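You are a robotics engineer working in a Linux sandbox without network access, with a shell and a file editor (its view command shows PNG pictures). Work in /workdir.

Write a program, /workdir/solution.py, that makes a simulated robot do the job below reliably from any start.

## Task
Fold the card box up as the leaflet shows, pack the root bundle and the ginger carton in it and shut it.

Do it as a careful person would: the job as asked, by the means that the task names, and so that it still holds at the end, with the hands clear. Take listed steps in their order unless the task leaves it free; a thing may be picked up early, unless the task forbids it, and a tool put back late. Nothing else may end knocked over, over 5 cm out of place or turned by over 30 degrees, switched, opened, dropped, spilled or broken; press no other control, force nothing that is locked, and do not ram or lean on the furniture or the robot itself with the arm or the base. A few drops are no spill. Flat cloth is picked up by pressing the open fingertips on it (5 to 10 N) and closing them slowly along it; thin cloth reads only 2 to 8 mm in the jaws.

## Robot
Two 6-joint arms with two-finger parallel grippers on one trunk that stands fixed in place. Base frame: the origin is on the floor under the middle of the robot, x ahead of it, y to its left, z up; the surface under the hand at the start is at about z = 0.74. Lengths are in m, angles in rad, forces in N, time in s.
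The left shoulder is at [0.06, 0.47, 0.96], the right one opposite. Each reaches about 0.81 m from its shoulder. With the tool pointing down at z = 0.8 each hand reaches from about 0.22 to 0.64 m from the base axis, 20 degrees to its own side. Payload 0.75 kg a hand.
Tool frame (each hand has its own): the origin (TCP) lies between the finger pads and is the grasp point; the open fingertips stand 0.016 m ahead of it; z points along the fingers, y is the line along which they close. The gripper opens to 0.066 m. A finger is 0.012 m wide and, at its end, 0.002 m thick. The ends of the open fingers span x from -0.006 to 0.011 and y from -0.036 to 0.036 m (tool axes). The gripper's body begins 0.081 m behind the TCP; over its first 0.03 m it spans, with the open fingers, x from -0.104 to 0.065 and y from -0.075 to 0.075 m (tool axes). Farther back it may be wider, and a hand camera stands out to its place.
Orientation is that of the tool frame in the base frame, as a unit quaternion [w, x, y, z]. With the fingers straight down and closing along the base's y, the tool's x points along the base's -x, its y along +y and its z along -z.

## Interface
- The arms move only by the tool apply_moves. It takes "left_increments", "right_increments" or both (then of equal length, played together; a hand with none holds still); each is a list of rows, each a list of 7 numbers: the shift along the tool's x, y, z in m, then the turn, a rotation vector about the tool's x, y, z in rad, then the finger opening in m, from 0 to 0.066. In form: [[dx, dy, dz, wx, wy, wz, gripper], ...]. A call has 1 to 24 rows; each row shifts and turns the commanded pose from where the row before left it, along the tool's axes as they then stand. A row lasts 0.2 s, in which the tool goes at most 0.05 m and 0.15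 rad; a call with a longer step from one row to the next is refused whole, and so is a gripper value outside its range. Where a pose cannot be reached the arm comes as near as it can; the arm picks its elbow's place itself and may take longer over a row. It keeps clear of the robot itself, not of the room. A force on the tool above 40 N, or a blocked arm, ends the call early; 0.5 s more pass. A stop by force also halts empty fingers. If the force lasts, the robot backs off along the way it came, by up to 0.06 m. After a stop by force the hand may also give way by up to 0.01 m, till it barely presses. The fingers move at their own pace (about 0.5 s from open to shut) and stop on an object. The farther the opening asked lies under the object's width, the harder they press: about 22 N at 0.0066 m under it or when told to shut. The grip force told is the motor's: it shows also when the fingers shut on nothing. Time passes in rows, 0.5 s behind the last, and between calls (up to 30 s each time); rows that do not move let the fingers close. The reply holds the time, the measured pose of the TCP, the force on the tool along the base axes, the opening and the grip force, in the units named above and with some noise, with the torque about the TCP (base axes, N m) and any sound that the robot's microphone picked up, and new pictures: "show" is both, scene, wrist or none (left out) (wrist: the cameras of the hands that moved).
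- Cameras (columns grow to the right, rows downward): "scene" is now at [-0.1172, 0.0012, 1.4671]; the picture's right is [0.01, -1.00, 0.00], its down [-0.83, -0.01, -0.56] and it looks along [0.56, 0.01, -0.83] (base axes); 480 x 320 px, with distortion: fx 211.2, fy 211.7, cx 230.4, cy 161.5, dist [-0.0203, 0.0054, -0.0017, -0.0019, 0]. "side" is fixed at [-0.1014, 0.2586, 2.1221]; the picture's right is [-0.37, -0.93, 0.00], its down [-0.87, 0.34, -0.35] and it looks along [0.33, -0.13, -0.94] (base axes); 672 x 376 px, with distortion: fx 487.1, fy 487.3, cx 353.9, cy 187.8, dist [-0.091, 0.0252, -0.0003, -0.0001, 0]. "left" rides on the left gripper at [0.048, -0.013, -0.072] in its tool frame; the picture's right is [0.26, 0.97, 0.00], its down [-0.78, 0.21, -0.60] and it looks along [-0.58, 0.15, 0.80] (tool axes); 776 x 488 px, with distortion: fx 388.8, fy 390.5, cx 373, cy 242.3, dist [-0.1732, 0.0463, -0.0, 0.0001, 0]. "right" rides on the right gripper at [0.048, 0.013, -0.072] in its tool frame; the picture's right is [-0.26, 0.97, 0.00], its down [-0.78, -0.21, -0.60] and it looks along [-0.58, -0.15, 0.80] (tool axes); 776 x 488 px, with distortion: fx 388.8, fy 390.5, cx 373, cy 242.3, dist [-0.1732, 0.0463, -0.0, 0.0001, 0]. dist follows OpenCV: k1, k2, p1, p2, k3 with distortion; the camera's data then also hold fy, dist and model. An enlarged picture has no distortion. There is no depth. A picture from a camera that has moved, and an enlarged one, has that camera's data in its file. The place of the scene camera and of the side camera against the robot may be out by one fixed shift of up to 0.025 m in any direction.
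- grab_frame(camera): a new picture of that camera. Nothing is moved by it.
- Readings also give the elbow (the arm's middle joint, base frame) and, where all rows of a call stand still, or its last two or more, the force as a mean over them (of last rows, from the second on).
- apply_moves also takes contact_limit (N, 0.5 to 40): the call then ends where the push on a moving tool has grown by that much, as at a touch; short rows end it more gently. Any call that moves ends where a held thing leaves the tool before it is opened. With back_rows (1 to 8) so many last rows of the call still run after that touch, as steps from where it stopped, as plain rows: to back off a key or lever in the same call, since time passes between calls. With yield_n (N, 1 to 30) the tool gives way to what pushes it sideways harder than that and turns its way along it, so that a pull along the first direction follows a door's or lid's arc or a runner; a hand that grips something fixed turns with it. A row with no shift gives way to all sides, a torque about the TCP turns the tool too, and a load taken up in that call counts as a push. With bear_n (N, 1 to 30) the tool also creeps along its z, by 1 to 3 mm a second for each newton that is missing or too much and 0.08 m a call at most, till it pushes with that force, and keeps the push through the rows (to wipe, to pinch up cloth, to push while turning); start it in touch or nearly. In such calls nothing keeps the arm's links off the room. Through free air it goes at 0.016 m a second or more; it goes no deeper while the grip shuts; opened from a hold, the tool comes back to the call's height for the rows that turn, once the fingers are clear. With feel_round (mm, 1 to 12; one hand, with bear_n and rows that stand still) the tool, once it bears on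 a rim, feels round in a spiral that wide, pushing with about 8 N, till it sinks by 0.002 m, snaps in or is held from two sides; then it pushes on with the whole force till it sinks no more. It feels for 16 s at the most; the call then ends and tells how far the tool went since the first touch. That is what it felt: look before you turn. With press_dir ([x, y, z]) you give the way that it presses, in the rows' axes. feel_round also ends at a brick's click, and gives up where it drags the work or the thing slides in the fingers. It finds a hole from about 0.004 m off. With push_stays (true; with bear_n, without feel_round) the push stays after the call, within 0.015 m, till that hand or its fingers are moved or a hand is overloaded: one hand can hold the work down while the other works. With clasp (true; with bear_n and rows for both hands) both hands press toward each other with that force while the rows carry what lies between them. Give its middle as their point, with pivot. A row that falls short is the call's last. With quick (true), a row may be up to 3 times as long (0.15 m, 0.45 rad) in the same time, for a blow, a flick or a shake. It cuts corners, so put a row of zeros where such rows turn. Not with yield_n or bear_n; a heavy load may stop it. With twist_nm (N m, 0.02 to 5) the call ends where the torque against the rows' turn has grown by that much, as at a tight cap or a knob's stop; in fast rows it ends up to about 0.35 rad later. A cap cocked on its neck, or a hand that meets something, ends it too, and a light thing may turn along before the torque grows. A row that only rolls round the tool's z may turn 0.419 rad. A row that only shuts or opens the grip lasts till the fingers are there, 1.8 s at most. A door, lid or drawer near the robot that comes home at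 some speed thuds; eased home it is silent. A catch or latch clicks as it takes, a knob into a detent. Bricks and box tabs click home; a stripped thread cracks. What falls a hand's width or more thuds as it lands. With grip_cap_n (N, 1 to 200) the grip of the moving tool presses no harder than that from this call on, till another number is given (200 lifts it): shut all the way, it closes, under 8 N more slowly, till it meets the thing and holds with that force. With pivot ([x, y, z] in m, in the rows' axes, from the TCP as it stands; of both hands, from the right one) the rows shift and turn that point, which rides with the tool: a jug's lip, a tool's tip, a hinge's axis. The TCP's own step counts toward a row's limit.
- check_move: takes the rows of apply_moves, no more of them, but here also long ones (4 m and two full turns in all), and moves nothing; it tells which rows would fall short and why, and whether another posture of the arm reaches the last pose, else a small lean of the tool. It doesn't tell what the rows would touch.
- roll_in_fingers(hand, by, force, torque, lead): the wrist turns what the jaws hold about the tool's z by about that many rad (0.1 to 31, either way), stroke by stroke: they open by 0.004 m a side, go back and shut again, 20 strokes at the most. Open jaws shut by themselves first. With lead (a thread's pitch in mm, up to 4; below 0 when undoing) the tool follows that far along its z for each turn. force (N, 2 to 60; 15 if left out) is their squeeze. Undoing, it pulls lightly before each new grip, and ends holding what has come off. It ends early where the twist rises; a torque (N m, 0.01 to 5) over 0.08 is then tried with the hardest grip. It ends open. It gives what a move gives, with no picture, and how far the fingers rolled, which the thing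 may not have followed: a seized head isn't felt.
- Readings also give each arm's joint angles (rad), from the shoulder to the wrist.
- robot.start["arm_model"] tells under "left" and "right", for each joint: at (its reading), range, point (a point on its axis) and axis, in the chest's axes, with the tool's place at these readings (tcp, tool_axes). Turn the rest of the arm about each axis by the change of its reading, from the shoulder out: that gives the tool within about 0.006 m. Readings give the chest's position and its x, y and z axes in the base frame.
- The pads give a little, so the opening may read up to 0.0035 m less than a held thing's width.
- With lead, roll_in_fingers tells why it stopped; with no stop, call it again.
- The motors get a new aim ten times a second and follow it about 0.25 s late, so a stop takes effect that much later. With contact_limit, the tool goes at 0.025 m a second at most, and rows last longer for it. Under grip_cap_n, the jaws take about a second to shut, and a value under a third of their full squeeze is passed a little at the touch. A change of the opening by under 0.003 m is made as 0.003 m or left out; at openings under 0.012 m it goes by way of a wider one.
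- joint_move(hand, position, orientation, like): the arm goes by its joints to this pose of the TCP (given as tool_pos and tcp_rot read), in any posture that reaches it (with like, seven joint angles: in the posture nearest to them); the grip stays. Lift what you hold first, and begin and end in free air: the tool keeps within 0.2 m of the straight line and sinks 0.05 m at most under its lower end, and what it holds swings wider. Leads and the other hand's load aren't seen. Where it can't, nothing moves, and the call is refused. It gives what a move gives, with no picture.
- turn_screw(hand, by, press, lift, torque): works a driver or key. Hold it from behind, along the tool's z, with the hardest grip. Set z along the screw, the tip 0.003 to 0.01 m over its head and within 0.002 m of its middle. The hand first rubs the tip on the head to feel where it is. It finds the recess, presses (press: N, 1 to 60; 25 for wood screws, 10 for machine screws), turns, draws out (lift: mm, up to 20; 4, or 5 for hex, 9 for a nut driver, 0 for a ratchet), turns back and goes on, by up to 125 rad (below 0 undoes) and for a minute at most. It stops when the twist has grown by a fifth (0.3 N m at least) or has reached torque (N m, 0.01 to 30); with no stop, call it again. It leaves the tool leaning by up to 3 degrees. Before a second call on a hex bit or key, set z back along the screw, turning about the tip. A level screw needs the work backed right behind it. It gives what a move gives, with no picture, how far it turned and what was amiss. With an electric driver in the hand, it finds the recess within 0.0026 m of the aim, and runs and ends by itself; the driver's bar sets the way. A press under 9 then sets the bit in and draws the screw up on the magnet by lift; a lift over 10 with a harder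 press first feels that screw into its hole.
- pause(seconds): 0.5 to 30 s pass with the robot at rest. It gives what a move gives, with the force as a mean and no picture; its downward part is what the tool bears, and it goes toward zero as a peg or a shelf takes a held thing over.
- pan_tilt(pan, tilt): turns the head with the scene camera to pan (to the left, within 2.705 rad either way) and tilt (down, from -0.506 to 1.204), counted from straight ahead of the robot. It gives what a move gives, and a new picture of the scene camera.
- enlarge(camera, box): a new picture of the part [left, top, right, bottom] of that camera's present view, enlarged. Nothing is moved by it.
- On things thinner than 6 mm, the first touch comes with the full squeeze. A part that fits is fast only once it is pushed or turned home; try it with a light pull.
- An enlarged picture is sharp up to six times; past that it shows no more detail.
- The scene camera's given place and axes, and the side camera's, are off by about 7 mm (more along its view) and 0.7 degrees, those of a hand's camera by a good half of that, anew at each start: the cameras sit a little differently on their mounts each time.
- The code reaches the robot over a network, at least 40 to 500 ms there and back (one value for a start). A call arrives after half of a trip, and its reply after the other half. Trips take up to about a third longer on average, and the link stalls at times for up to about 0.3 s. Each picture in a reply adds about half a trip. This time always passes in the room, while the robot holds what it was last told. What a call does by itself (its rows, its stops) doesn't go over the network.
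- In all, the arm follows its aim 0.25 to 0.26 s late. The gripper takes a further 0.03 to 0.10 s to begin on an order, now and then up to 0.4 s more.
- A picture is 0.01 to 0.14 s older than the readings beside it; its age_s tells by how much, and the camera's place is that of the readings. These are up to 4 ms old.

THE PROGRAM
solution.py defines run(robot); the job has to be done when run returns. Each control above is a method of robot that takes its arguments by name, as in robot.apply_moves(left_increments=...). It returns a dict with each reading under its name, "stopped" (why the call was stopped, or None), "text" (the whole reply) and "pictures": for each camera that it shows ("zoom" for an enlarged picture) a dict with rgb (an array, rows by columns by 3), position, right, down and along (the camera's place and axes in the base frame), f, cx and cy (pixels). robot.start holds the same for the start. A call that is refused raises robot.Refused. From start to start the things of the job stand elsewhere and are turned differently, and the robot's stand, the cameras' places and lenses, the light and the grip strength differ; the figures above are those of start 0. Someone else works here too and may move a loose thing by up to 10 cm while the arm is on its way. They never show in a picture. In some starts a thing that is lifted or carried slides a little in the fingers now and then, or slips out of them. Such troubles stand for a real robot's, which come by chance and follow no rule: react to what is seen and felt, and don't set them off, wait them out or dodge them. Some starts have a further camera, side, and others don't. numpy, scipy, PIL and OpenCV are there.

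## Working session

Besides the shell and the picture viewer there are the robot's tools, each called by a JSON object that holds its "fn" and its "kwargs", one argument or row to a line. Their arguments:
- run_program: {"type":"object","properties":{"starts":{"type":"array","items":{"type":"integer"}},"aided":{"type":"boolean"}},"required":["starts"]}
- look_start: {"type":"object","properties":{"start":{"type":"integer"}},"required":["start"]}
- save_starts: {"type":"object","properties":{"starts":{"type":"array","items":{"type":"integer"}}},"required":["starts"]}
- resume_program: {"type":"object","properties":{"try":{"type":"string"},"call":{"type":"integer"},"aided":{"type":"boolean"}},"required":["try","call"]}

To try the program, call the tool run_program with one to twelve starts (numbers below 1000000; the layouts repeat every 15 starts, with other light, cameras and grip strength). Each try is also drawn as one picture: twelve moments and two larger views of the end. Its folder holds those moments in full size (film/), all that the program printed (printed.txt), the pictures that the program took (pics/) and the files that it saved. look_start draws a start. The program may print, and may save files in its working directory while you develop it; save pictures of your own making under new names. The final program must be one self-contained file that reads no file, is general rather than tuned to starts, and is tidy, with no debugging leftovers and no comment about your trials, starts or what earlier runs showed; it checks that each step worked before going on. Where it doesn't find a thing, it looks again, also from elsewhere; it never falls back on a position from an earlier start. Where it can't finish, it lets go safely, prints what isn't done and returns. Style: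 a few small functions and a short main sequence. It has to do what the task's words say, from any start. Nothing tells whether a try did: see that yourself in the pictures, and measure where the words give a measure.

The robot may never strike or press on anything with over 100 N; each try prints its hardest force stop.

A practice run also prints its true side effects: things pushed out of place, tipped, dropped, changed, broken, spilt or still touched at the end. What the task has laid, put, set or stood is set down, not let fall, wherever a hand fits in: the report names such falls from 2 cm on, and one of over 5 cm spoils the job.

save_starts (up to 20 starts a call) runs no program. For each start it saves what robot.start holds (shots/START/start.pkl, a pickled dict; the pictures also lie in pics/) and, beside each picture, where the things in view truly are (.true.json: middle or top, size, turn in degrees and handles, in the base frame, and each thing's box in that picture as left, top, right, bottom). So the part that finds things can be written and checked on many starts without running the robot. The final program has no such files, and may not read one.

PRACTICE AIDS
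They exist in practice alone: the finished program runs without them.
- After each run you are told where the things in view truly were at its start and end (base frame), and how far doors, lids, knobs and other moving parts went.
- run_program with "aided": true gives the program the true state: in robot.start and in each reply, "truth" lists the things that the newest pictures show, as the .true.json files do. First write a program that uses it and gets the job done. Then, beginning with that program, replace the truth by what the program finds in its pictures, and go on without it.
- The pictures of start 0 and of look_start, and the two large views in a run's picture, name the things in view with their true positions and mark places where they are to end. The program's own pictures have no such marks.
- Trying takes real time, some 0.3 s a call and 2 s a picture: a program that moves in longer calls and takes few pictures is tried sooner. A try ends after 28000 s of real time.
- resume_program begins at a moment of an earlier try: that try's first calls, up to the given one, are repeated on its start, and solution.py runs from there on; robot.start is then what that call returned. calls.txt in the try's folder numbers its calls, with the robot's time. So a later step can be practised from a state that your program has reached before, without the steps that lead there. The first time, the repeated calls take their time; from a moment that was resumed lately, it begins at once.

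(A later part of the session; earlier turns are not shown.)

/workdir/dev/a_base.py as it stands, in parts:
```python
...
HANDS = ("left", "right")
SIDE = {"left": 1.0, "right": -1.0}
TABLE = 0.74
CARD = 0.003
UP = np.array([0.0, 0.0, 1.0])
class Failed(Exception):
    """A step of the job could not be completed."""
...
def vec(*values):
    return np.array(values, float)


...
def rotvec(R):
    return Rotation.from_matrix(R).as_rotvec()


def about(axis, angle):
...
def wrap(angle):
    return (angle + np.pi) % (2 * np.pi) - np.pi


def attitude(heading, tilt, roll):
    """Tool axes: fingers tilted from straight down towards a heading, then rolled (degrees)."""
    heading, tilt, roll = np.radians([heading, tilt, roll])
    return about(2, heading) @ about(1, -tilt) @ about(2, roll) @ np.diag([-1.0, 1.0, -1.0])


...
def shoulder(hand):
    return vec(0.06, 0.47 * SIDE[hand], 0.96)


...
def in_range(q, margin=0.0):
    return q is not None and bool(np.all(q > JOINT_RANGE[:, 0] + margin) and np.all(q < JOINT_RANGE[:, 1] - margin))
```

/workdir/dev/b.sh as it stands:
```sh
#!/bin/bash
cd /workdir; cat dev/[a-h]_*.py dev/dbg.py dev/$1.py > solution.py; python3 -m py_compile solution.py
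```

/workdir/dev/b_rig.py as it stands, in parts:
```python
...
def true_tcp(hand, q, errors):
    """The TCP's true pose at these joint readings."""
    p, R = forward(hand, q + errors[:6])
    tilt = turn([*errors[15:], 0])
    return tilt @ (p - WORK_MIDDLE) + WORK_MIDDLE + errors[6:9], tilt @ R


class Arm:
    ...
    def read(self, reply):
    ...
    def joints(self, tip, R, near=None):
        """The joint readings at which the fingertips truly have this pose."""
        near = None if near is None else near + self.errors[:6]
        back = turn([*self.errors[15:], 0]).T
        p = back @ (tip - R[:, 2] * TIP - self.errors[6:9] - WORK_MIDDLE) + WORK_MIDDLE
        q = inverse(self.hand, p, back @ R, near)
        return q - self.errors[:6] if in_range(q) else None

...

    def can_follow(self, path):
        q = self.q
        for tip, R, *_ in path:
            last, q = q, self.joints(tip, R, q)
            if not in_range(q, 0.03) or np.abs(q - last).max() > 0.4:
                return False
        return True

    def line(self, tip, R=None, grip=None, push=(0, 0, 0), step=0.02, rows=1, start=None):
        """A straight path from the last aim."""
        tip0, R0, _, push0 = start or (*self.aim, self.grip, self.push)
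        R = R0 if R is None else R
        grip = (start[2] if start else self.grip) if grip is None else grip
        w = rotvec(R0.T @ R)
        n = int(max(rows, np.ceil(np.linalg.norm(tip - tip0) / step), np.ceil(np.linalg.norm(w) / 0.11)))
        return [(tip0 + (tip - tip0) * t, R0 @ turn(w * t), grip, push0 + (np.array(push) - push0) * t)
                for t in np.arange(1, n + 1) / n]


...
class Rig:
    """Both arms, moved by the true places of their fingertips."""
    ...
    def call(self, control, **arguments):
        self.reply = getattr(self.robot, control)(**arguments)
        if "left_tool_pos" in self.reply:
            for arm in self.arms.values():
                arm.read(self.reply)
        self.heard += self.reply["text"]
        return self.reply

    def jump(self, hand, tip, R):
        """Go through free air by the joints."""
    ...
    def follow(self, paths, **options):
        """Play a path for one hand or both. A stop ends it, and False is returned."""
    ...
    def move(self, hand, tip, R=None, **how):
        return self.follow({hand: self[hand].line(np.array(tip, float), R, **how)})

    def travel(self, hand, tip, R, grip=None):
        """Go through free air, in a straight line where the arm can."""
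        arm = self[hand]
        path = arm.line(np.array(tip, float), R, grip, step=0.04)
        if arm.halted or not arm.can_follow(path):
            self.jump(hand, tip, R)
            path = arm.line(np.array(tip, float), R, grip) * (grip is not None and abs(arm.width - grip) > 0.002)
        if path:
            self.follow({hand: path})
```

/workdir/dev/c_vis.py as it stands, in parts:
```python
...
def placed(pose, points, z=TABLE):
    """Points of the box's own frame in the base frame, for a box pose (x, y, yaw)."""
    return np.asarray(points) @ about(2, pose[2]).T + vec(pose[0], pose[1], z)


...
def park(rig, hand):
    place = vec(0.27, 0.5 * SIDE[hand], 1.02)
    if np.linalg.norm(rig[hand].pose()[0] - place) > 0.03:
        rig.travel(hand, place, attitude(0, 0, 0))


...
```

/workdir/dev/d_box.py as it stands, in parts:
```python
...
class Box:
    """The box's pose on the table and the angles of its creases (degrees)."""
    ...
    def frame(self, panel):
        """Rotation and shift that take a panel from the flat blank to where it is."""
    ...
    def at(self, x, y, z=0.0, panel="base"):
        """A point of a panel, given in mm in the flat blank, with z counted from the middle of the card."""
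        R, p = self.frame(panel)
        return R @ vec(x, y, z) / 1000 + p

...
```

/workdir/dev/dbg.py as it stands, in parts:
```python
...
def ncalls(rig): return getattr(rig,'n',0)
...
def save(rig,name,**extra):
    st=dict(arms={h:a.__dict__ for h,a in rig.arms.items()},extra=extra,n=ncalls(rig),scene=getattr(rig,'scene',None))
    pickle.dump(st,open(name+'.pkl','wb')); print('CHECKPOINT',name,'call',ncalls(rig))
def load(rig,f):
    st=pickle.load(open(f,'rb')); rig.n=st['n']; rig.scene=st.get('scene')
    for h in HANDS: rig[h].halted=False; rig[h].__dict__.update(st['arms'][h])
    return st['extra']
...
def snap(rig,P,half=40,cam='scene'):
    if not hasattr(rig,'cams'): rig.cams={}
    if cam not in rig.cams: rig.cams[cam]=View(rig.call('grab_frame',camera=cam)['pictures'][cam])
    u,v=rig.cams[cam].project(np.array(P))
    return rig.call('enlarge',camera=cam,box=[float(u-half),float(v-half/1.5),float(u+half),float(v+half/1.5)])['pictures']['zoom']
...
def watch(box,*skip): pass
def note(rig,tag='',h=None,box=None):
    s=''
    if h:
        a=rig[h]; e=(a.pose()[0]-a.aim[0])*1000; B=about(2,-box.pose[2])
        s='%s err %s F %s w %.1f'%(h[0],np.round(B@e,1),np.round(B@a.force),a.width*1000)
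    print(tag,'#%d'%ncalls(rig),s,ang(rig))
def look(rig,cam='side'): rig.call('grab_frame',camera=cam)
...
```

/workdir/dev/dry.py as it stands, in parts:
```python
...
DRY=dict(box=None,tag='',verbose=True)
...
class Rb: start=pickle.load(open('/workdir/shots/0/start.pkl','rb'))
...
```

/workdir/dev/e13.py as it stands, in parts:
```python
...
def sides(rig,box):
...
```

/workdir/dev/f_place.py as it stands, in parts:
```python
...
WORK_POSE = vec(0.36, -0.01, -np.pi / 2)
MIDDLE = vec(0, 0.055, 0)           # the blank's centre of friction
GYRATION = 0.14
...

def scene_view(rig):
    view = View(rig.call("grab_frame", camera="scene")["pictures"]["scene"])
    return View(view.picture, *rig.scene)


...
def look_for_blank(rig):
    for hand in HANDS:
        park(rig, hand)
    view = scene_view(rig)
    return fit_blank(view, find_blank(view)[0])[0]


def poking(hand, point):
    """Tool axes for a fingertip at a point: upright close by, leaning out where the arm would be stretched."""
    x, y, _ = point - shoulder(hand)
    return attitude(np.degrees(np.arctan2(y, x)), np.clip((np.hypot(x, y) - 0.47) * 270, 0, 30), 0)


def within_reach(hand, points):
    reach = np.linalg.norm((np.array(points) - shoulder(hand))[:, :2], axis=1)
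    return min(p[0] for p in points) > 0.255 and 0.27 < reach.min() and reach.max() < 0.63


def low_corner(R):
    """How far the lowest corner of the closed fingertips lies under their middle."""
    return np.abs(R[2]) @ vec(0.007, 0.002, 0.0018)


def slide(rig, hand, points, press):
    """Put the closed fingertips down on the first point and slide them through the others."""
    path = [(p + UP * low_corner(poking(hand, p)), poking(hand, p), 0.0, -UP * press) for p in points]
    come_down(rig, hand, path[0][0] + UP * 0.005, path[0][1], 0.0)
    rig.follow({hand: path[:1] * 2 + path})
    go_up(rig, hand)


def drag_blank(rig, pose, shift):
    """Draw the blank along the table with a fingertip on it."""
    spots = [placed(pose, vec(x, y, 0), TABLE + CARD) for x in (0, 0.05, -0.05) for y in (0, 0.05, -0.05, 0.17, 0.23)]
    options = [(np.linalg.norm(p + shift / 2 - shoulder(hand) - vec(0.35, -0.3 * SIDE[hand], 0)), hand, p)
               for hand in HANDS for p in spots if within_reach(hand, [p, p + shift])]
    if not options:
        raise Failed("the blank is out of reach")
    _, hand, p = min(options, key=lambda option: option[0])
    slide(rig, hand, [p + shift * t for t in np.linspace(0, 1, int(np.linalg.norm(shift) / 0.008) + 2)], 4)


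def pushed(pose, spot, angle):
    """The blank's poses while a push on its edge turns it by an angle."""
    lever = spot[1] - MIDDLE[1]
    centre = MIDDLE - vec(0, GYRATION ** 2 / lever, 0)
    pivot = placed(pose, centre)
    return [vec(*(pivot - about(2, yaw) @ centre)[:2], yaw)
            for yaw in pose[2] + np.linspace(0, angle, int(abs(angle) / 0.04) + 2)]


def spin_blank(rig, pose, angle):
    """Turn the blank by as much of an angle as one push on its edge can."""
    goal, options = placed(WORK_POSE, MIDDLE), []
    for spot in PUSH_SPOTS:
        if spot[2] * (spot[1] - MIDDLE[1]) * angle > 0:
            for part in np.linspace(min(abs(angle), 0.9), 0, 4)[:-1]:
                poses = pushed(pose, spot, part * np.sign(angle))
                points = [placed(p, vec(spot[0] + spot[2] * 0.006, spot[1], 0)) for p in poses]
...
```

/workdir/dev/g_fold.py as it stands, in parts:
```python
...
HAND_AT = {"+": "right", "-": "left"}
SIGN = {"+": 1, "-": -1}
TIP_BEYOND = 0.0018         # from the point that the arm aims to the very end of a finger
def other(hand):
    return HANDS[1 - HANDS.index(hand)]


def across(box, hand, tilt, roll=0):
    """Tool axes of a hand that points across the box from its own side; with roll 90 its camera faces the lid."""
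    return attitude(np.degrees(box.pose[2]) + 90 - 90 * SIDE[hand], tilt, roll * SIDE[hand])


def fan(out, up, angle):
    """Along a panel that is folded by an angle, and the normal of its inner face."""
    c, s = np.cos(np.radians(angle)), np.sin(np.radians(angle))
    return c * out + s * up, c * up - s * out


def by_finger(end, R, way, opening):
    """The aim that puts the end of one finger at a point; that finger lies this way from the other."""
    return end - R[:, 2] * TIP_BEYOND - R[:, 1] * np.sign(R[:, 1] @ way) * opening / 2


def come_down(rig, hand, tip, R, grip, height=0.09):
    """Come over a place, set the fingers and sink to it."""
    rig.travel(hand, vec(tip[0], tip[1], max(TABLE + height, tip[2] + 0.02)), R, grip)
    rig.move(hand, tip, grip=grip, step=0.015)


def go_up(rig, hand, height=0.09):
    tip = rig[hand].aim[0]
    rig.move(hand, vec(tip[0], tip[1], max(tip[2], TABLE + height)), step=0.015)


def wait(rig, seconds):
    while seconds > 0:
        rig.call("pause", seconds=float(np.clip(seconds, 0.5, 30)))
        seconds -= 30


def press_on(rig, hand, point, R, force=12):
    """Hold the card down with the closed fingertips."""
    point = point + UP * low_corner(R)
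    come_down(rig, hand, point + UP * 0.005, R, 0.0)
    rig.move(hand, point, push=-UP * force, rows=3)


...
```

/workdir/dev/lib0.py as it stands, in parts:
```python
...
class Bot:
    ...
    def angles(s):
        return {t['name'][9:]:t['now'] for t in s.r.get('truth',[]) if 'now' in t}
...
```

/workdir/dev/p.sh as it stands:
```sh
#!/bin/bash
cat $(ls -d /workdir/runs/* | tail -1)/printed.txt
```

```bash
cd /workdir/dev; cp f_place.py old_f_place.txt; python3 - <<'E'
s=open('f_place.py').read()
a=s.index('MIDDLE = vec(0, 0.055'); b=s.index('def scene_view')
s=s[:a]+'''DRAG_SPOTS = [vec(s * x, y, 0) / 1000 for s in (1, -1) for x, y in
              ((50, -155), (100, -105), (105, -45), (105, 45), (100, 100), (95, 210), (40, 285), (40, 0), (40, 190))]


'''+s[b:]
a=s.index('def poking')
s=s[:a]+'''def low_corner(R):
    """How far the lowest corner of the closed fingertips lies under their middle."""
    return np.abs(R[2]) @ vec(0.007, 0.002, 0.0018)


def reach_of(hand, point):
    return np.linalg.norm((point - shoulder(hand))[..., :2], axis=-1)


def poking(hand, points):
    """Tool axes for a fingertip at these points: upright close by, leaning out where the arm would be stretched."""
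    x, y, _ = np.mean(points, 0) - shoulder(hand)
    return attitude(np.degrees(np.arctan2(y, x)), np.clip((reach_of(hand, points).max() - 0.45) * 270, 0, 30), 0)


def drag_tracks(pose, goal):
    """Tracks for a fingertip of each hand that take the blank as far towards a pose as they can."""
    best = -np.inf, None
    for part in (1.05, 0.7, 0.45, 0.25):
        change = part * vec(*(goal - pose)[:2], wrap(goal[2] - pose[2]))
        steps = int(np.linalg.norm(change * [1, 1, 0.25]) / 0.01) + 2
        tracks = np.stack([placed(pose + change * t, DRAG_SPOTS, TABLE + CARD) for t in np.linspace(0, 1, steps)], 1)
        usable = {hand: [t for t in tracks if t[:, 0].min() > 0.255 and t[:, 0].max() < 0.56 - 0.3 * t[:, 1].max()
                         and 0.3 < reach_of(hand, t).min() and reach_of(hand, t).max() < 0.58
                         and np.ptp(reach_of(hand, t)) < 0.16] for hand in HANDS}
        for left in usable["left"]:
            for right in usable["right"]:
                apart = np.linalg.norm(left[0] - right[0])
                if apart > 0.24 and (left - right)[:, 1].min() > 0.14:
                    score = part + apart - reach_of("left", left).max() - reach_of("right", right).max()
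                    best = max(best, (score, {"left": left, "right": right}), key=lambda option: option[0])
    return best[1]


def drag(rig, tracks):
    """Press the closed fingertips on the card and draw it along the table."""
    paths = {}
    for hand, track in tracks.items():
        R = poking(hand, track)
        paths[hand] = [(p + UP * low_corner(R), R, 0.0, -UP * 5) for p in [track[0]] * 2 + list(track)]
        come_down(rig, hand, paths[hand][0][0] + UP * 0.005, R, 0.0)
    rig.follow(paths)
    rig.follow({hand: rig[hand].line(rig[hand].aim[0] + UP * 0.08) for hand in tracks})


def place_blank(rig, pose):
    for _ in range(10):
        if np.linalg.norm((WORK_POSE - pose)[:2]) < 0.012 and abs(wrap(WORK_POSE[2] - pose[2])) < 0.07:
            return pose
        tracks = drag_tracks(pose, WORK_POSE)
        if tracks is None:
            raise Failed("the blank is out of reach")
        print("drag", {h: np.round(t[[0, -1], :2], 3).tolist() for h, t in tracks.items()})
        drag(rig, tracks)
        pose = look_for_blank(rig)
        print("blank at", pose)
    raise Failed("the blank could not be brought to the work place")
'''
open('f_place.py','w').write(s)
E
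cat > /tmp/d2.py <<'E'
import sys,json; sys.argv=['x']; __name__='x'
exec(open('/workdir/dev/dry.py').read())
P=json.load(open('/workdir/dev/poses.json')); 
for k,p in (P.items() if isinstance(P,dict) else enumerate(P)):
    pose=np.array(p,float); rig=Rig(Rb()); DRY['verbose']=False
    for h in HANDS: park(rig,h)
    DRY['verbose']=True; print('==',k,pose)
    for i in range(8):
        if np.linalg.norm((WORK_POSE - pose)[:2]) < 0.012 and abs(wrap(WORK_POSE[2] - pose[2])) < 0.07: break
        t=drag_tracks(pose,WORK_POSE)
        if t is None: print('NONE',pose); break
        drag(rig,t); DRY['verbose']=False; park(rig,'left'); park(rig,'right'); DRY['verbose']=True
        d0,d1=(t['left']-t['right'])[[0,-1]]; a=wrap(np.arctan2(d1[1],d1[0])-np.arctan2(d0[1],d0[0]))
        new=np.r_[(about(2,a)@(vec(*pose[:2],t['left'][0][2])-t['left'][0])+t['left'][-1])[:2],pose[2]+a]; pose=pose+(new-pose)*0.92; print(' ',pose,round(np.linalg.norm(d0),2))
E
python3 /tmp/d2.py
```

```text
== 0 [ 0.3407 -0.0447 -0.5969]
   move l move<come_down: lq5sing=10
   move r travel<come_down: lq5sing=10
   move r move<come_down: lq5sing=10
   move lr drag<<module>: lq5sing=7
  [ 0.3593 -0.0112 -1.5377] 0.25
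== 1 [ 0.3442 -0.1724 -0.3172]
   move l move<come_down: lcam-slab=2 lrail-slab=2
   move r travel<come_down: lrail-slab=2 lcam-slab=2
   move r move<come_down: lrail-slab=2 lcam-slab=2
   move lr drag<<module>: lrail-slab=0 lcam-slab=2 lq5sing=17 lrail-leaf=8
   move lr drag<<module>: lrail-leaf=8
  [ 0.3595 -0.0155 -1.5282] 0.25
== 2 [0.4988 0.013  0.1635]
   move lr drag<<module>: lbrk-leaf=-47 lrail-leaf=-8 lf+1-leaf=5 lbody-leaf=9
   move lr drag<<module>: lf+1-leaf=5 lrail-leaf=-8 lbrk-leaf=-47 lbody-leaf=9
  [ 0.4413  0.0035 -0.5545] 0.37
   move lr drag<<module>: rq5sing=21
  [ 0.389  -0.0052 -1.209 ] 0.29
   move l move<come_down: lq5sing=23
   move r travel<come_down: lq5sing=23
   move r move<come_down: lq5sing=23
   move lr drag<<module>: lq5sing=21
  [ 0.361  -0.0098 -1.5585] 0.25
== 3 [ 0.3115 -0.0053 -1.2592]
   move l move<come_down: lq5sing=10
   move r travel<come_down: lq5sing=10
   move r move<come_down: lq5sing=10
   move lr drag<<module>: lq5sing=9
  [ 0.3584 -0.0098 -1.5602] 0.25
== 4 [ 0.3906 -0.0459  2.5963]
   move r move<come_down: rcam-slab=6 rrail-slab=15
   move lr drag<<module>: rrail-slab=15 rcam-slab=6 lrail-slab=4 lcam-slab=3
   move lr drag<<module>: lrail-slab=11 lcam-slab=7
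  [ 0.3779 -0.031   3.4724] 0.35
   move lr drag<<module>: lq5sing=21
  [ 0.3664 -0.0175  4.2709] 0.29
   move r move<come_down: rq5sing=22
   move lr drag<<module>: rq5sing=21
  [ 0.3602 -0.0103  4.6974] 0.25
== 5 [ 0.3473  0.0747 -0.0994]
   move l move<come_down: lcam-slab=2 lrail-slab=6
   move r travel<come_down: lrail-slab=6 lcam-slab=2
   move r move<come_down: lrail-slab=6 lcam-slab=2
   JOINT JUMP right [ 0.01 -0.01  0.02 -0.72  0.    0.73]
   move lr drag<<module>: lrail-slab=6 lcam-slab=2 rq5sing=2
   JOINT JUMP right [ 0.   -0.06  0.    0.86 -0.03 -0.87]
   JOINT JUMP right [ 0.   -0.06 -0.    0.84  0.03 -0.84]
   move lr drag<<module>: rq5sing=5
  [ 0.3555  0.0201 -1.047 ] 0.29
   move l move<come_down: lq5sing=5
   move r travel<come_down: lq5sing=5
   move r move<come_down: lq5sing=5
   move lr drag<<module>: lq5sing=4
  [ 0.3598 -0.009  -1.553 ] 0.25
== 6 [ 0.3272  0.0698 -2.615 ]
   move r move<come_down: rcam-slab=11 rq5sing=22 rrail-slab=14
   move lr drag<<module>: rrail-slab=13 rcam-slab=11 rq5sing=18
  [ 0.3589 -0.0073 -1.6063] 0.25
== 7 [ 0.3783  0.0896 -2.5255]
   move l travel<come_down: lbrk-leaf=7
   move l move<come_down: lbrk-leaf=7
   move r travel<come_down: lbrk-leaf=7
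   move r move<come_down: lbrk-leaf=7
   move lr drag<<module>: lbrk-leaf=7
  [ 0.3606 -0.0066 -1.6033] 0.25
== 8 [ 0.4029  0.006  -2.8615]
   move l travel<come_down: lbrk-leaf=6 lrail-leaf=6
   move l move<come_down: lrail-leaf=6
   move r travel<come_down: lrail-leaf=6
   move r move<come_down: lrail-leaf=6
   move lr drag<<module>: lrail-leaf=6 lq5sing=21
  [ 0.3753 -0.0043 -2.0303] 0.29
   move lr drag<<module>: rq5sing=24
  [ 0.3605 -0.0098 -1.5864] 0.25
== 9 [ 0.3734 -0.1053 -2.1899]
   move r move<come_down: rq5sing=6
   JOINT JUMP left [ 0.   -0.01  0.02 -0.84 -0.    0.84]
   JOINT JUMP left [ 0.   -0.01  0.02 -0.63  0.01  0.64]
   move lr drag<<module>: rq5sing=5 lq5sing=2
   JOINT JUMP left [ 0.   -0.06  0.    1.91  0.03 -1.91]
   move lr drag<<module>: lq5sing=5
  [ 0.3605 -0.0132 -1.5918] 0.25
== 10 [ 0.457  -0.0294 -2.8385]
   move l travel<come_down: lrail-leaf=10
   move l move<come_down: lrail-leaf=10
   move r travel<come_down: lrail-leaf=10 rq5sing=20
   JOINT JUMP right [ 0.    0.04 -0.    1.41 -0.05 -1.41]
   JOINT JUMP right [ 0.    0.04 -0.   -0.67 -0.03  0.67]
   move r move<come_down: lrail-leaf=10 rq5sing=2
   JOINT JUMP right [-0.    0.01 -0.02  1.4   0.02 -1.4 ]
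   move lr drag<<module>: lrail-leaf=10 rq5sing=1 lrail-slab=-3 lcam-slab=-6
   move lr drag<<module>: lrail-slab=10 lcam-slab=-2
  [ 0.3945 -0.0169 -2.0221] 0.39
  [ 0.3612 -0.0102 -1.5861] 0.25
== 11 [0.377  0.0643 0.4491]
   move l move<come_down: lcam-slab=6
   move r travel<come_down: lcam-slab=6
   move r move<come_down: lcam-slab=6
   move lr drag<<module>: lcam-slab=6 rrail-slab=-7 rcam-slab=-4 lbrk-leaf=-2
   move lr drag<<module>: lbrk-leaf=-2 rrail-slab=13 rcam-slab=-1
  [ 0.37    0.0335 -0.3871] 0.35
  [ 0.3636  0.0055 -1.1494] 0.29
   move l move<come_down: lq5sing=13
   move r travel<come_down: lq5sing=13
   move r move<come_down: lq5sing=13
   move lr drag<<module>: lq5sing=12
  [ 0.3601 -0.0095 -1.5565] 0.25
== 12 [ 0.3428 -0.0028 -1.9276]
   move r move<come_down: rq5sing=23
   move lr drag<<module>: rq5sing=22
  [ 0.3594 -0.0098 -1.5829] 0.25
== 13 [ 0.2852  0.0938 -1.6909]
NONE [ 0.2852  0.0938 -1.6909]
== 14 [0.4013 0.0376 0.142 ]
   move lr drag<<module>: rq5sing=5 rrail-slab=-11 rcam-slab=-15 rbody-slab=8 rf+1-slab=13
   move lr drag<<module>: rf+1-slab=13 rrail-slab=4 rcam-slab=-10 rbody-slab=13 rq5sing=15
  [ 0.3747  0.007  -0.961 ] 0.3
   move l move<come_down: lq5sing=9
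   move r travel<come_down: lq5sing=9
   move r move<come_down: lq5sing=9
   move lr drag<<module>: lq5sing=7
  [ 0.3605 -0.0094 -1.5501] 0.25
```

```bash
cd /workdir/dev; python3 - <<'E'
s=open('f_place.py').read()
a=s.index('def poking'); b=s.index('def place_blank')
s=s[:a]+'''def poking(hand, point):
    """Tool axes for a fingertip at a point: upright close by, leaning out where the arm would be stretched."""
    x, y, _ = point - shoulder(hand)
    return attitude(np.degrees(np.arctan2(y, x)), np.clip((np.hypot(x, y) - 0.45) * 270, 0, 30), 0)


def room_for(tip, R):
    """Whether a hand keeps clear of the robot's own stand and of the far left, where the leaflet is."""
    x, y, z = (tip + HAND_CORNERS @ R.T).T
    return not np.any((x < 0.186) & (z < 0.845) | (y > 0.12) & (x > 0.55 - 0.17 * y))


def drag_tracks(pose, goal):
    """Tracks for a fingertip of each hand that take the blank as far towards a pose as they can.
    Where no two can be found, or it needs no turning, one fingertip draws it nearer."""
    options = []
    for part, turning in ((1.05, 1), (0.7, 1), (0.45, 1), (0.25, 1), (1.1, 0), (0.6, 0)):
        change = part * vec(*(goal - pose)[:2], turning * wrap(goal[2] - pose[2]))
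        steps = int(np.linalg.norm(change * [1, 1, 0.25]) / 0.01) + 2
        tracks = np.stack([placed(pose + change * t, DRAG_SPOTS, TABLE + CARD) for t in np.linspace(0, 1, steps)], 1)
        usable = {hand: [(t, reach_of(hand, t).max()) for t in tracks if 0.3 < reach_of(hand, t).min()
                         and reach_of(hand, t).max() < 0.58 and all(room_for(p, poking(hand, p)) for p in t)]
                  for hand in HANDS}
        if not turning:
            bonus = 2 if abs(wrap(goal[2] - pose[2])) < 0.07 else -2
            options += [(bonus + part - far, {hand: t}) for hand in HANDS for t, far in usable[hand]]
        for (left, far), (right, farther) in itertools.product(*usable.values()) if turning else ():
            apart = np.linalg.norm(left[0] - right[0])
            if apart > 0.24 and (left - right)[:, 1].min() > 0.14:
                options.append((part + apart - far - farther, {"left": left, "right": right}))
    if not options:
        raise Failed("the blank is out of reach")
    return max(options, key=lambda option: option[0])[1]


def drag(rig, tracks):
    """Press the closed fingertips on the card and draw it along the table."""
    paths = {}
    for hand, track in tracks.items():
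        poses = [(p, poking(hand, p)) for p in [track[0]] * 2 + list(track)]
        paths[hand] = [(p + UP * low_corner(R), R, 0.0, -UP * 5) for p, R in poses]
        come_down(rig, hand, paths[hand][0][0] + UP * 0.005, paths[hand][0][1], 0.0)
    rig.follow(paths)
    rig.follow({hand: rig[hand].line(rig[hand].aim[0] + UP * 0.08) for hand in tracks})


'''+s[b:]
s=s.replace('''        if tracks is None:
            raise Failed("the blank is out of reach")
        print''','''        print''')
s=s.replace('''

def scene_view''','''HAND_CORNERS = np.array([(x, s * y, -d) for s in (1, -1) for x, y, d in (
    (22, 75, 88), (-22, 75, 88), (72, 34, 82), (72, 34, 127), (-112, 30, 108), (-112, 30, 160))]) / 1000


def scene_view''').replace('(40, 190))]\n\n','(40, 190))]\n').replace('(40, 190))]\n\nHAND','(40, 190))]\nHAND')
open('f_place.py','w').write(s)
s=open('a_base.py').read()
s='import itertools\n\n'+s
open('a_base.py','w').write(s)
s=open('/tmp/d2.py').read()
s=s.replace("        d0,d1=","        if len(t)==1: pose[:2]+=0.9*np.diff(list(t.values())[0][[0,-1],:2],axis=0)[0]; print('  one',pose); continue\n        d0,d1=")
open('/tmp/d2.py','w').write(s)
E
time python3 /tmp/d2.py | tr '\n' ' ' | sed 's/==/\n==/g'; ./b.sh e13
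```

```text
== 0 [ 0.3407 -0.0447 -0.5969]   [ 0.3593 -0.0112 -1.5377] 0.25 
== 1 [ 0.3442 -0.1724 -0.3172]    move l move<come_down: lrail-slab=6    move r travel<come_down: lrail-slab=6    move r move<come_down: lrail-slab=6    move lr drag<<module>: lrail-slab=5   [ 0.3595 -0.0155 -1.5282] 0.25 
== 2 [0.4988 0.013  0.1635]   [ 0.4413  0.0035 -0.5545] 0.26   [ 0.389  -0.0052 -1.209 ] 0.29   [ 0.361  -0.0098 -1.5585] 0.25 
== 3 [ 0.3115 -0.0053 -1.2592]   [ 0.3584 -0.0098 -1.5602] 0.25 
== 4 [ 0.3906 -0.0459  2.5963]   [ 0.3779 -0.031   3.4724] 0.36   [ 0.3664 -0.0175  4.2709] 0.37   [ 0.3602 -0.0103  4.6974] 0.25 
== 5 [ 0.3473  0.0747 -0.0994]    move lr drag<<module>: lbrk-leaf=10    move lr drag<<module>: lbrk-leaf=10   [ 0.3502  0.0552 -0.4378] 0.36   [ 0.3597 -0.0078 -1.5323] 0.25 
== 6 [ 0.3272  0.0698 -2.615 ]   [ 0.3589 -0.0073 -1.6063] 0.25 
== 7 [ 0.3783  0.0896 -2.5255]   [ 0.3665  0.0255 -1.9107] 0.29   [ 0.3602 -0.0088 -1.5824] 0.25 
== 8 [ 0.4029  0.006  -2.8615]    move l travel<come_down: lbrk-leaf=3   [ 0.3753 -0.0043 -2.0303] 0.37   [ 0.3605 -0.0098 -1.5864] 0.25 
== 9 [ 0.3734 -0.1053 -2.1899]   [ 0.3605 -0.0132 -1.5918] 0.25 
== 10 [ 0.457  -0.0294 -2.8385]    move l travel<come_down: lbrk-leaf=9    move lr drag<<module>: lrail-slab=11   [ 0.3945 -0.0169 -2.0221] 0.39   [ 0.3612 -0.0102 -1.5861] 0.25 
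== 11 [0.377  0.0643 0.4491]   one [ 0.3602 -0.0093  0.4491]   [ 0.3601 -0.0094 -0.0154] 0.36   [ 0.3601 -0.0096 -0.3732] 0.39   [ 0.36   -0.01   -1.5301] 0.25 
== 12 [ 0.3428 -0.0028 -1.9276]   [ 0.3594 -0.0098 -1.5829] 0.25 
== 13 [ 0.2852  0.0938 -1.6909]   one [ 0.3593 -0.009  -1.6909]   [ 0.36   -0.01   -1.5749] 0.25 
== 14 [0.4013 0.0376 0.142 ]   [ 0.3918  0.0267 -0.2519] 0.37   [ 0.3713  0.0031 -1.1013] 0.29   [ 0.3604 -0.0096 -1.5548] 0.25 
real	0m18.407s
user	0m17.979s
sys	0m0.112s
```

{"fn": "resume_program", "kwargs": {
  "try": "016_start8",
  "call": 35,
  "aided": true
}}

```text
start 8: the program ran to its end; ended at 374 s after 117 calls; force stops 0; side effects: none; picture: runs/027_start8/film.png
truly, at the start (base frame, m): card box middle [0.403, 0.006, 0.741], turned -164.0 degrees; root bundle middle [0.356, 0.323, 0.751], turned -51.0 degrees; card box inside top [0.403, 0.004, 0.743], turned -164.0 degrees; ginger carton middle [0.389, -0.432, 0.75], turned 77.0 degrees; card box right front ear middle [0.278, 0.077, 0.741], turned to -0.0 degrees (shut 90.0, open 0.0); card box right back ear middle [0.334, -0.118, 0.741], turned to 0.0 degrees (shut 90.0, open 0.0); card box right lid wing middle [0.371, -0.21, 0.741], turned to 0.0 degrees (shut 90.0, open 0.0); card box front wall middle [0.375, 0.103, 0.741], turned to -0.0 degrees (shut 90.0, open 0.0); card box wall top middle [0.367, 0.129, 0.741], turned to -0.0 degrees (shut 90.0, open 0.0); card box right side middle [0.306, -0.022, 0.741], turned to -0.0 degrees (shut 90.0, open 0.0); card box inner wall middle [0.36, 0.155, 0.741], turned to 0.0 degrees (shut 90.0, open 0.0); card box lid middle [0.457, -0.183, 0.741], turned to 0.0 degrees (shut 90.0, open 0.0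); card box back wall middle [0.431, -0.091, 0.741], turned to -0.0 degrees (shut 90.0, open 0.0); card box lid flap middle [0.483, -0.27, 0.741], turned to 0.0 degrees (shut 90.0, open 0.0); card box left front ear middle [0.471, 0.132, 0.741], turned to -0.0 degrees (shut 90.0, open 0.0); card box left side middle [0.5, 0.034, 0.741], turned to -0.0 degrees (shut 90.0, open 0.0)
truly, at the end (base frame, m): card box middle [0.364, -0.004, 0.741], turned -92.0 degrees; root bundle middle [0.356, 0.323, 0.751], turned -51.0 degrees; card box inside top [0.366, -0.004, 0.743], turned -92.0 degrees; ginger carton middle [0.389, -0.432, 0.75], turned 77.0 degrees
truly, parts that move: card box right front ear turns from 90 (shut) to 0 (open) degrees: -0 at the start, -26 to 0.1 on the way, -11.6 at the end; card box right back ear turns from 90 (shut) to 0 (open) degrees: 0 at the start, -26 to 0 on the way, -11.5 at the end; card box right lid wing turns from 90 (shut) to 0 (open) degrees: 0 at the start, -0.1 to 0.1 on the way, 0.1 at the end; card box front wall turns from 90 (shut) to 0 (open) degrees: -0 at the start, -0.1 to 0.1 on the way, 0.1 at the end; card box wall top turns from 90 (shut) to 0 (open) degrees: -0 at the start, -0.2 to -0 on the way, -0.1 at the end; card box right side turns from 90 (shut) to 0 (open) degrees: -0 at the start, -0.1 to 145.4 on the way, 86.6 at the end; card box inner wall turns from 90 (shut) to 0 (open) degrees: 0 at the start, 0 to 0.2 on the way, 0.1 at the end; card box lid turns from 90 (shut) to 0 (open) degrees: 0 at the start, -0.2 to 0 on the way, -0 at the end
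.6972]
drag {'left': [[0.342, 0.115], [0.314, 0.094]], 'right': [[0.46, -0.107], [0.46, -0.11]]}
blank at [ 0.3644 -0.0052 -1.6128]
 #91 t None {} [([0.367, -0.005, 0.742], -92.0, 0)]
CHECKPOINT placed call 91
nipped #95 r err [ 0.4 -1.  -0.2] F [ 19. -10.  22.] w 61.2 {}
raised #96 r err [ 0.8 -0.7 -0.2] F [ 18. -10.  22.] w 60.7 {'rs': 11.4}
raised #98 r err [-0.3 -0.2  0. ] F [17. -8. 20.] w 60.2 {'rs': 17.4}
raised #100 r err [-0.4  0.  -0. ] F [16. -8. 19.] w 59.3 {'rs': 25.1}
free #103  {'rs': 6.3}
nipped #108 l err [-2.2 -1.2 -1.4] F [-18. -12.  18.] w 60.2 {'ls': 0.3, 'rs': 6.3}
raised #109 l err [-2.4 -1.6 -1.3] F [-15. -10.  15.] w 59.7 {'ls': 11.4, 'rs': 6.3}
raised #111 l err [-2.1 -1.1 -1.4] F [-12.  -8.  16.] w 58.8 {'ls': 17.3, 'rs': 6.3}
raised #113 l err [-1.7 -0.6 -1.6] F [-20. -12.  19.] w 58.0 {'ls': 24.9, 'rs': 6.3}
free #116  {'ls': 6.2, 'rs': 6.3}
[ 0.3666 -0.0077 -1.6119]
 #119 t None {} [([0.368, -0.007, 0.742], -92.0, 0)]
CHECKPOINT nipped call 119
under #125 r err [2.8 5.5 1. ] F [11. -7.  8.] w 65.5 {'rs': 7.1, 'ls': 6.2}
sweep #126 r err [ 1.9  1.  -2. ] F [  9.  -2. -12.] w 66.0 {'rs': 32.6, 'ls': 6.2}
sweep #127 r err [ 0.9  0.6 -1.7] F [10. -3. -7.] w 66.0 {'rs': 70.3, 'ls': 6.2}
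sweep #128 r err [-1.  -1.6 -2. ] F [13. -8.  8.] w 66.0 {'rs': 114.7, 'ls': 6.2}
sweep #129 r err [ 1.7 -0.9 -1. ] F [ 19. -11.  16.] w 65.6 {'rs': 139.2, 'ls': 6.2, 'rbe': -7.1, 'rfe': -7.1}
held #130 r err [-0.4 -0.4 -3.4] F [ 8. -3. 10.] w 65.6 {'rs': 145.4, 'ls': 6.3, 'rbe': -26.0, 'rfe': -26.0}
free #132  {'ls': 6.3, 'rs': 86.7, 'rbe': -11.6, 'rfe': -11.6}
under #141 l err [-2.   2.3 -0.5] F [-11.  -9.  10.] w 66.0 {'ls': 11.6, 'rs': 86.7, 'rbe': -11.6, 'rfe': -11.6}
sweep #142 l err [-2.2  0.8 -3.2] F [ -8.  -2. -13.] w 66.0 {'ls': 37.4, 'rs': 86.7, 'rbe': -11.6, 'rfe': -11.6}
sweep #143 l err [-1.6  0.2 -3.3] F [ -8.  -1. -12.] w 66.0 {'ls': 80.0, 'rs': 86.7, 'rbe': -11.6, 'rfe': -11.6}
sweep #144 l err [ 1.6 -2.2 -0.4] F [-14. -12.   7.] w 66.0 {'ls': 122.1, 'rs': 86.7, 'rbe': -11.6, 'rfe': -11.6}
sweep #145 l err [-2.5 -1.8  0. ] F [-20. -15.  16.] w 65.8 {'ls': 141.8, 'rs': 86.6, 'lbe': -12.8, 'lfe': -12.8, 'rbe': -11.6, 'rfe': -11.6}
held #146 l err [-0.3 -1.  -3.3] F [-9. -4.  9.] w 66.0 {'ls': 148.6, 'rs': 86.6, 'lbe': -36.3, 'lfe': -36.3, 'rbe': -11.5, 'rfe': -11.6}
free #148  {'rs': 86.6, 'ls': 88.6, 'rbe': -11.5, 'rfe': -11.6, 'lbe': -17.8, 'lfe': -17.8}
 #152 t None {} [([0.364, -0.004, 0.741], -92.0, 0)]
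CHECKPOINT sides call 152
```

```bash
cd /workdir; dev/p.sh | head -18; grep -n -E "^(91|119|152) " runs/027_start8/calls.txt; ls runs/027_start8/film
```

```text
drag {'left': [[0.468, 0.133], [0.313, 0.127]], 'right': [[0.366, -0.223], [0.53, -0.173]]}
blank at [ 0.406   0.0254 -2.1714]
drag {'left': [[0.428, 0.137], [0.31, 0.092]], 'right': [[0.432, -0.114], [0.461, -0.109]]}
blank at [ 0.4137  0.0258 -2.0236]
drag {'left': [[0.419, 0.14], [0.31, 0.092]], 'right': [[0.46, -0.108], [0.46, -0.109]]}
blank at [ 0.402   0.0197 -1.9283]
drag {'left': [[0.397, 0.134], [0.311, 0.093]], 'right': [[0.461, -0.109], [0.46, -0.11]]}
blank at [ 0.3954  0.0158 -1.8913]
drag {'left': [[0.386, 0.13], [0.312, 0.093]], 'right': [[0.459, -0.111], [0.46, -0.11]]}
blank at [ 0.3737  0.0052 -1.6972]
drag {'left': [[0.342, 0.115], [0.314, 0.094]], 'right': [[0.46, -0.107], [0.46, -0.11]]}
blank at [ 0.3644 -0.0052 -1.6128]
 #91 t None {} [([0.367, -0.005, 0.742], -92.0, 0)]
CHECKPOINT placed call 91
nipped #95 r err [ 0.4 -1.  -0.2] F [ 19. -10.  22.] w 61.2 {}
raised #96 r err [ 0.8 -0.7 -0.2] F [ 18. -10.  22.] w 60.7 {'rs': 11.4}
raised #98 r err [-0.3 -0.2  0. ] F [17. -8. 20.] w 60.2 {'rs': 17.4}
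raised #100 r err [-0.4  0.  -0. ] F [16. -8. 19.] w 59.3 {'rs': 25.1}
91:91 168.6 s grab_frame
119:119 250.6 s grab_frame
152:152 374.0 s grab_frame
00_44s.png
01_58s.png
02_81s.png
03_96s.png
04_109s.png
05_137s.png
06_157s.png
07_178s.png
08_212s.png
09_251s.png
10_317s.png
11_374s.png
```

View /workdir/runs/027_start8/film.png

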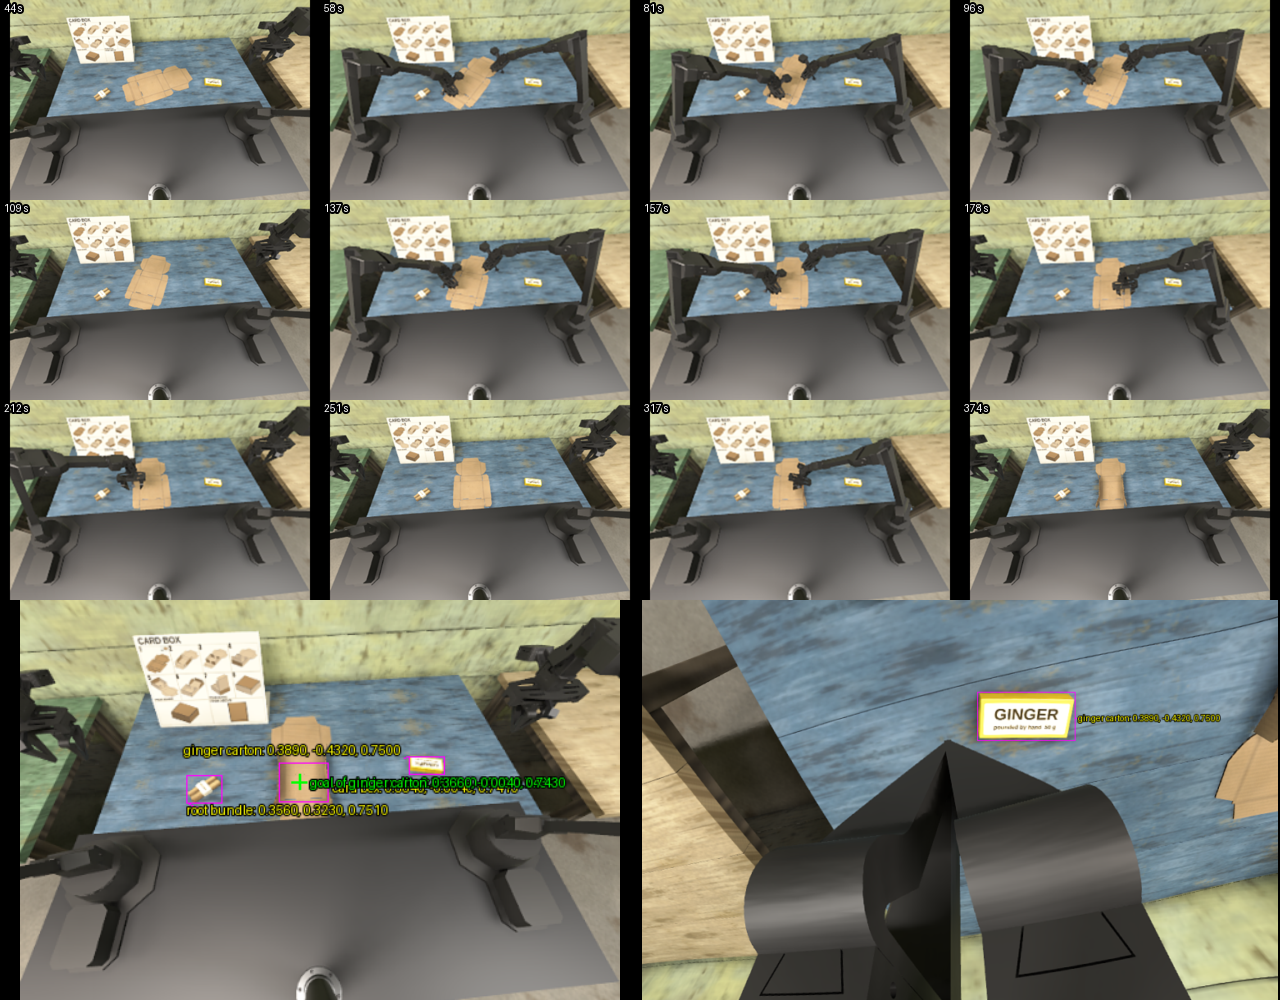

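```bash
cd /workdir/dev
cat >> dbg.py <<'E'
NAMES={'right side':'side+','left side':'side-','right front ear':'front ear+','left front ear':'front ear-','right back ear':'back ear+','left back ear':'back ear-','front wall':'front','wall top':'top','inner wall':'inner','back wall':'back','lid':'lid','lid flap':'flap','right lid wing':'wing+','left lid wing':'wing-'}
def tb(rig,box,off=(-0.0015,-0.0005)):
    "true box"
    T=rig.call('grab_frame',camera='scene').get('truth',[])
    for t in T:
        if t['name']=='card box': box.pose=vec(t['centre'][0]+off[0],t['centre'][1]+off[1],np.radians(t['yaw'])); tilt=t['tilt']
        if t['name'][9:] in NAMES: box.angles[NAMES[t['name'][9:]]]=t['now']
    print('BOX #%d'%ncalls(rig),box.pose.round(3),{k:v for k,v in box.angles.items() if abs(v)>0.5})
E
cat >> dry.py <<'E'
E
sed -i 's/^def look(\*a,\*\*k): pass/def look(*a,**k): pass\ndef tb(*a,**k): pass/' dry.py
cat >> g_fold.py <<'E'


def fold_ear(rig, hand, box, ear, R, angle=165):
    """Carry an ear round with one finger, while the other backs the side wall, and squeeze the two together."""
    s, end = SIGN[ear[-1]], (1 if ear.startswith("back") else -1)
    point = box.at(s * 76.6, end * 73.2, 25)
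    out, inward = box.frame("base")[0][:, 1] * end, box.frame("base")[0][:, 0] * -s

    def pose(angle, gap=0.008):
        radial, normal = fan(out, inward, angle)
        flank = 0.014 * abs(normal @ out) + 0.010 * max(normal @ inward, 0)
        finger = point + radial * 0.034 - normal * (CARD / 2 + flank)
        opening = max((finger - point) @ inward + gap, 0.042 * (angle < 120))
        return by_finger(finger, R, inward, opening), R, opening, np.zeros(3)

    first = pose(box.angles[ear] - 18)
    come_down(rig, hand, first[0], R, first[2])
    for a, b in ((box.angles[ear] - 18, 45), (45, 90), (90, 135), (135, 155)):
        rig.follow({hand: [pose(t) for t in np.linspace(a, b, 7)[1:]]})
        note(rig, "ear %d" % b, hand, box)
    opening = CARD + 0.028 * np.tan(np.radians(180 - angle))
    middle = point - out * 0.034 + inward * (opening - CARD) / 2 - R[:, 2] * TIP_BEYOND
    rig.follow({hand: [(middle, R, opening, np.zeros(3))] * 4})
    note(rig, "squeezed", hand, box)
    rig.follow({hand: [pose(t) for t in np.linspace(155, 85, 8)]})
    go_up(rig, hand)
    note(rig, "free")
E
cat > e15.py <<'E'
def run(robot):
    rig=Rig(robot); box=Box(load(rig,'/workdir/runs/027_start8/sides.pkl')['pose']); watch(box)
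    box.angles.update({'side+':87,'side-':88}); tb(rig,box)
    for s in '+-':
        h=HAND_AT[s]
        press_on(rig,other(h),box.at(-SIGN[s]*28,0,1.5),across(box,other(h),25,-90))
        for e,a in (('front ear',165),('back ear',160)):
            watch(box,e+s,'side'+s)
            fold_ear(rig,h,box,e+s,across(box,h,8,-90),a); box.angles[e+s]=90
        park(rig,h); go_up(rig,other(h),0.11); park(rig,other(h)); tb(rig,box)
    snap(rig,box.at(0,0,20),60)
    save(rig,'ears',pose=box.pose,angles=box.angles)
E
python3 dry.py e15 | uniq; ./b.sh e15
```

```text
   move l move<come_down: lf-1-side-=2
   move l move<press_on: lf-1-side-=-0
   move r travel<come_down: lf-1-side-=-0
   move r move<come_down: lf-1-side-=-0
   move r fold_ear<run: lf-1-side-=-0
ear 45
   move r fold_ear<run: lf-1-side-=-0
ear 90
   move r fold_ear<run: lf-1-side-=-0 Lrail-Rf-1=17 Lrail-Rrail=13
ear 135
   move r fold_ear<run: Lrail-Rrail=7 lf-1-side-=-0
ear 155
   move r fold_ear<run: Lrail-Rrail=11 lf-1-side-=-0
squeezed
   move r fold_ear<run: Lrail-Rrail=8 lf-1-side-=-0
   move r move<go_up: lf-1-side-=-0
free
   move r travel<come_down: lf-1-side-=-0
   move r move<come_down: lf-1-side-=-0
   move r fold_ear<run: lf-1-side-=-0
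ear 45
   move r fold_ear<run: lf-1-side-=-0
ear 90
   move r fold_ear<run: lf-1-side-=-0 Lrail-Rf-1=17 Lrail-Rrail=13
ear 135
   move r fold_ear<run: Lrail-Rrail=7 lf-1-side-=-0
ear 155
   move r fold_ear<run: Lrail-Rrail=10 lf-1-side-=-0
squeezed
   move r fold_ear<run: Lrail-Rrail=8 lf-1-side-=-0
   move r move<go_up: lf-1-side-=-0
free
   move r travel<park: lf-1-side-=-0
   jump l travel<come_down: rf+1-side+=-0
   move l travel<come_down: rf+1-side+=-0
   move l move<come_down: rf+1-side+=-0
   move l fold_ear<run: rf+1-side+=-0
ear 45
   move l fold_ear<run: rf+1-side+=-0
ear 90
   move l fold_ear<run: rf+1-side+=-0 Lf+1-Rrail=17 Lrail-Rrail=13
ear 135
   move l fold_ear<run: Lf+1-Rrail=17 Lrail-Rrail=7 rf+1-side+=-0
ear 155
   move l fold_ear<run: Lrail-Rrail=11 rf+1-side+=-0
squeezed
   move l fold_ear<run: Lrail-Rrail=8 rf+1-side+=-0 Lf+1-Rrail=17
   move l move<go_up: rf+1-side+=-0
free
   move l travel<come_down: rf+1-side+=-0 lcam-leaf=-0
   move l move<come_down: lcam-leaf=-0 rf+1-side+=-0
   move l fold_ear<run: lcam-leaf=7 rf+1-side+=-0 lf-1-leaf=7 lbody-leaf=7
ear 45
   move l fold_ear<run: rf+1-side+=-0
ear 90
   move l fold_ear<run: rf+1-side+=-0 Lf+1-Rrail=17 Lrail-Rrail=13
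ear 135
   move l fold_ear<run: Lf+1-Rrail=17 Lrail-Rrail=7 rf+1-side+=-0
ear 155
   move l fold_ear<run: Lrail-Rrail=10 rf+1-side+=-0
squeezed
   move l fold_ear<run: Lrail-Rrail=8 rf+1-side+=-0 Lf+1-Rrail=17
   move l move<go_up: rf+1-side+=-0
free
   jump l travel<park: lcam-leaf=-22 rf+1-side+=-0 lf+1-leaf=-15 lrail-leaf=-9 lbody-leaf=-3
```

```bash
cd /workdir/dev; python3 - <<'E'
s=open('b_rig.py').read()
a=s.index('    def travel')
s=s[:a]+'''    def travel(self, hand, tip, R, grip=None):
        """Go through free air, in a straight line where the arm can."""
        arm = self[hand]
        tip, grip = np.array(tip, float), arm.grip if grip is None else grip
        path = [] if arm.halted else arm.swing(tip, R, grip)
        if not path:
            self.jump(hand, tip, R)
            path = arm.line(tip, R, grip) * int(abs(arm.width - grip) > 0.002)
        if path:
            self.follow({hand: path})
'''
a=s.index('    def can_follow'); b=s.index('    def line(')
s=s[:a]+'''    def swing(self, tip, R, grip):
        """A straight path on which the hand turns the way that its joints allow; empty where there is none."""
        start, end = self.joints(*self.aim, self.q), self.joints(tip, R)
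        if start is None or end is None:
            return []
        n = int(max(np.linalg.norm(tip - self.aim[0]) / 0.04, np.linalg.norm(rotvec(R.T @ self.aim[1])) / 0.12,
                    np.abs(end - start)[3:].max() / 0.2)) + 1
        path, q = [], start
        for t in np.arange(1, n + 1) / n:
            pose = self.aim[0] + (tip - self.aim[0]) * t, true_tcp(self.hand, start + (end - start) * t, self.errors)[1]
            last, q = q, self.joints(*pose, q)
            if not in_range(q, 0.03) or np.abs(q - last).max() > 0.5 or q[4] < 0.15:
                return []
            path.append((*pose, grip, np.zeros(3)))
        return path

'''+s[b:]
open('b_rig.py','w').write(s)
s=open('e15.py').read()
s=s.replace("        press_on(rig,other(h),box.at(-SIGN[s]*28,0,1.5),across(box,other(h),25,-90))\n","")
s=s.replace("            watch(box,e+s,'side'+s)\n","            watch(box,e+s,'side'+s)\n            press_on(rig,other(h),box.at(-SIGN[s]*12,35 if e[0]=='f' else -35,1.5),across(box,other(h),24,90 if e[0]=='f' else -90))\n")
s=s.replace("box.angles[e+s]=90\n","box.angles[e+s]=90; go_up(rig,other(h),0.11)\n").replace("park(rig,h); go_up(rig,other(h),0.11); park","park(rig,h); park")
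open('e15.py','w').write(s)
E
python3 dry.py e15 | grep -v -E "^(ear|squ)" | uniq; ./b.sh e15
```

```text
free
   move l travel<come_down: Lrail-Rrail=13 Lbrk-Rbody=15 Lbrk-Rrail=1 Lf+1-Rrail=16
   move l move<come_down: Lrail-Rf-1=6
free
   move r travel<come_down: Lrail-Rrail=13 Lbody-Rbrk=10 Lrail-Rbrk=1 Lcam-Rbrk=19 Lf+1-Rrail=14
   move r move<come_down: Lf+1-Rrail=6 Lrail-Rrail=13
   move l travel<come_down: lcam-leaf=-0
   move l move<come_down: lcam-leaf=-0
   move l fold_ear<run: lcam-leaf=7 lf-1-leaf=7 lbody-leaf=7
free
```

```bash
cd /workdir/dev; python3 - <<'E'
s=open('g_fold.py').read()
s=s.replace('''def wait(''','''def step_back(rig, hand):
    """Take a hand up and out to its own side."""
    go_up(rig, hand, 0.1)
    rig.move(hand, vec(0.34, 0.24 * SIDE[hand], TABLE + 0.15), step=0.04)


def wait(''')
open('g_fold.py','w').write(s)
s=open('e15.py').read()
s=s.replace("box.angles[e+s]=90; go_up(rig,other(h),0.11)","box.angles[e+s]=90; step_back(rig,h); go_up(rig,other(h),0.11)")
open('e15.py','w').write(s)
E
python3 dry.py e15 | grep -v -E "^(ear|squ)" | uniq; ./b.sh e15
```

```text
free
   move l travel<come_down: lcam-leaf=-0
   move l move<come_down: lcam-leaf=-0
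   move l fold_ear<run: lcam-leaf=7 lf-1-leaf=7 lbody-leaf=7
free
```

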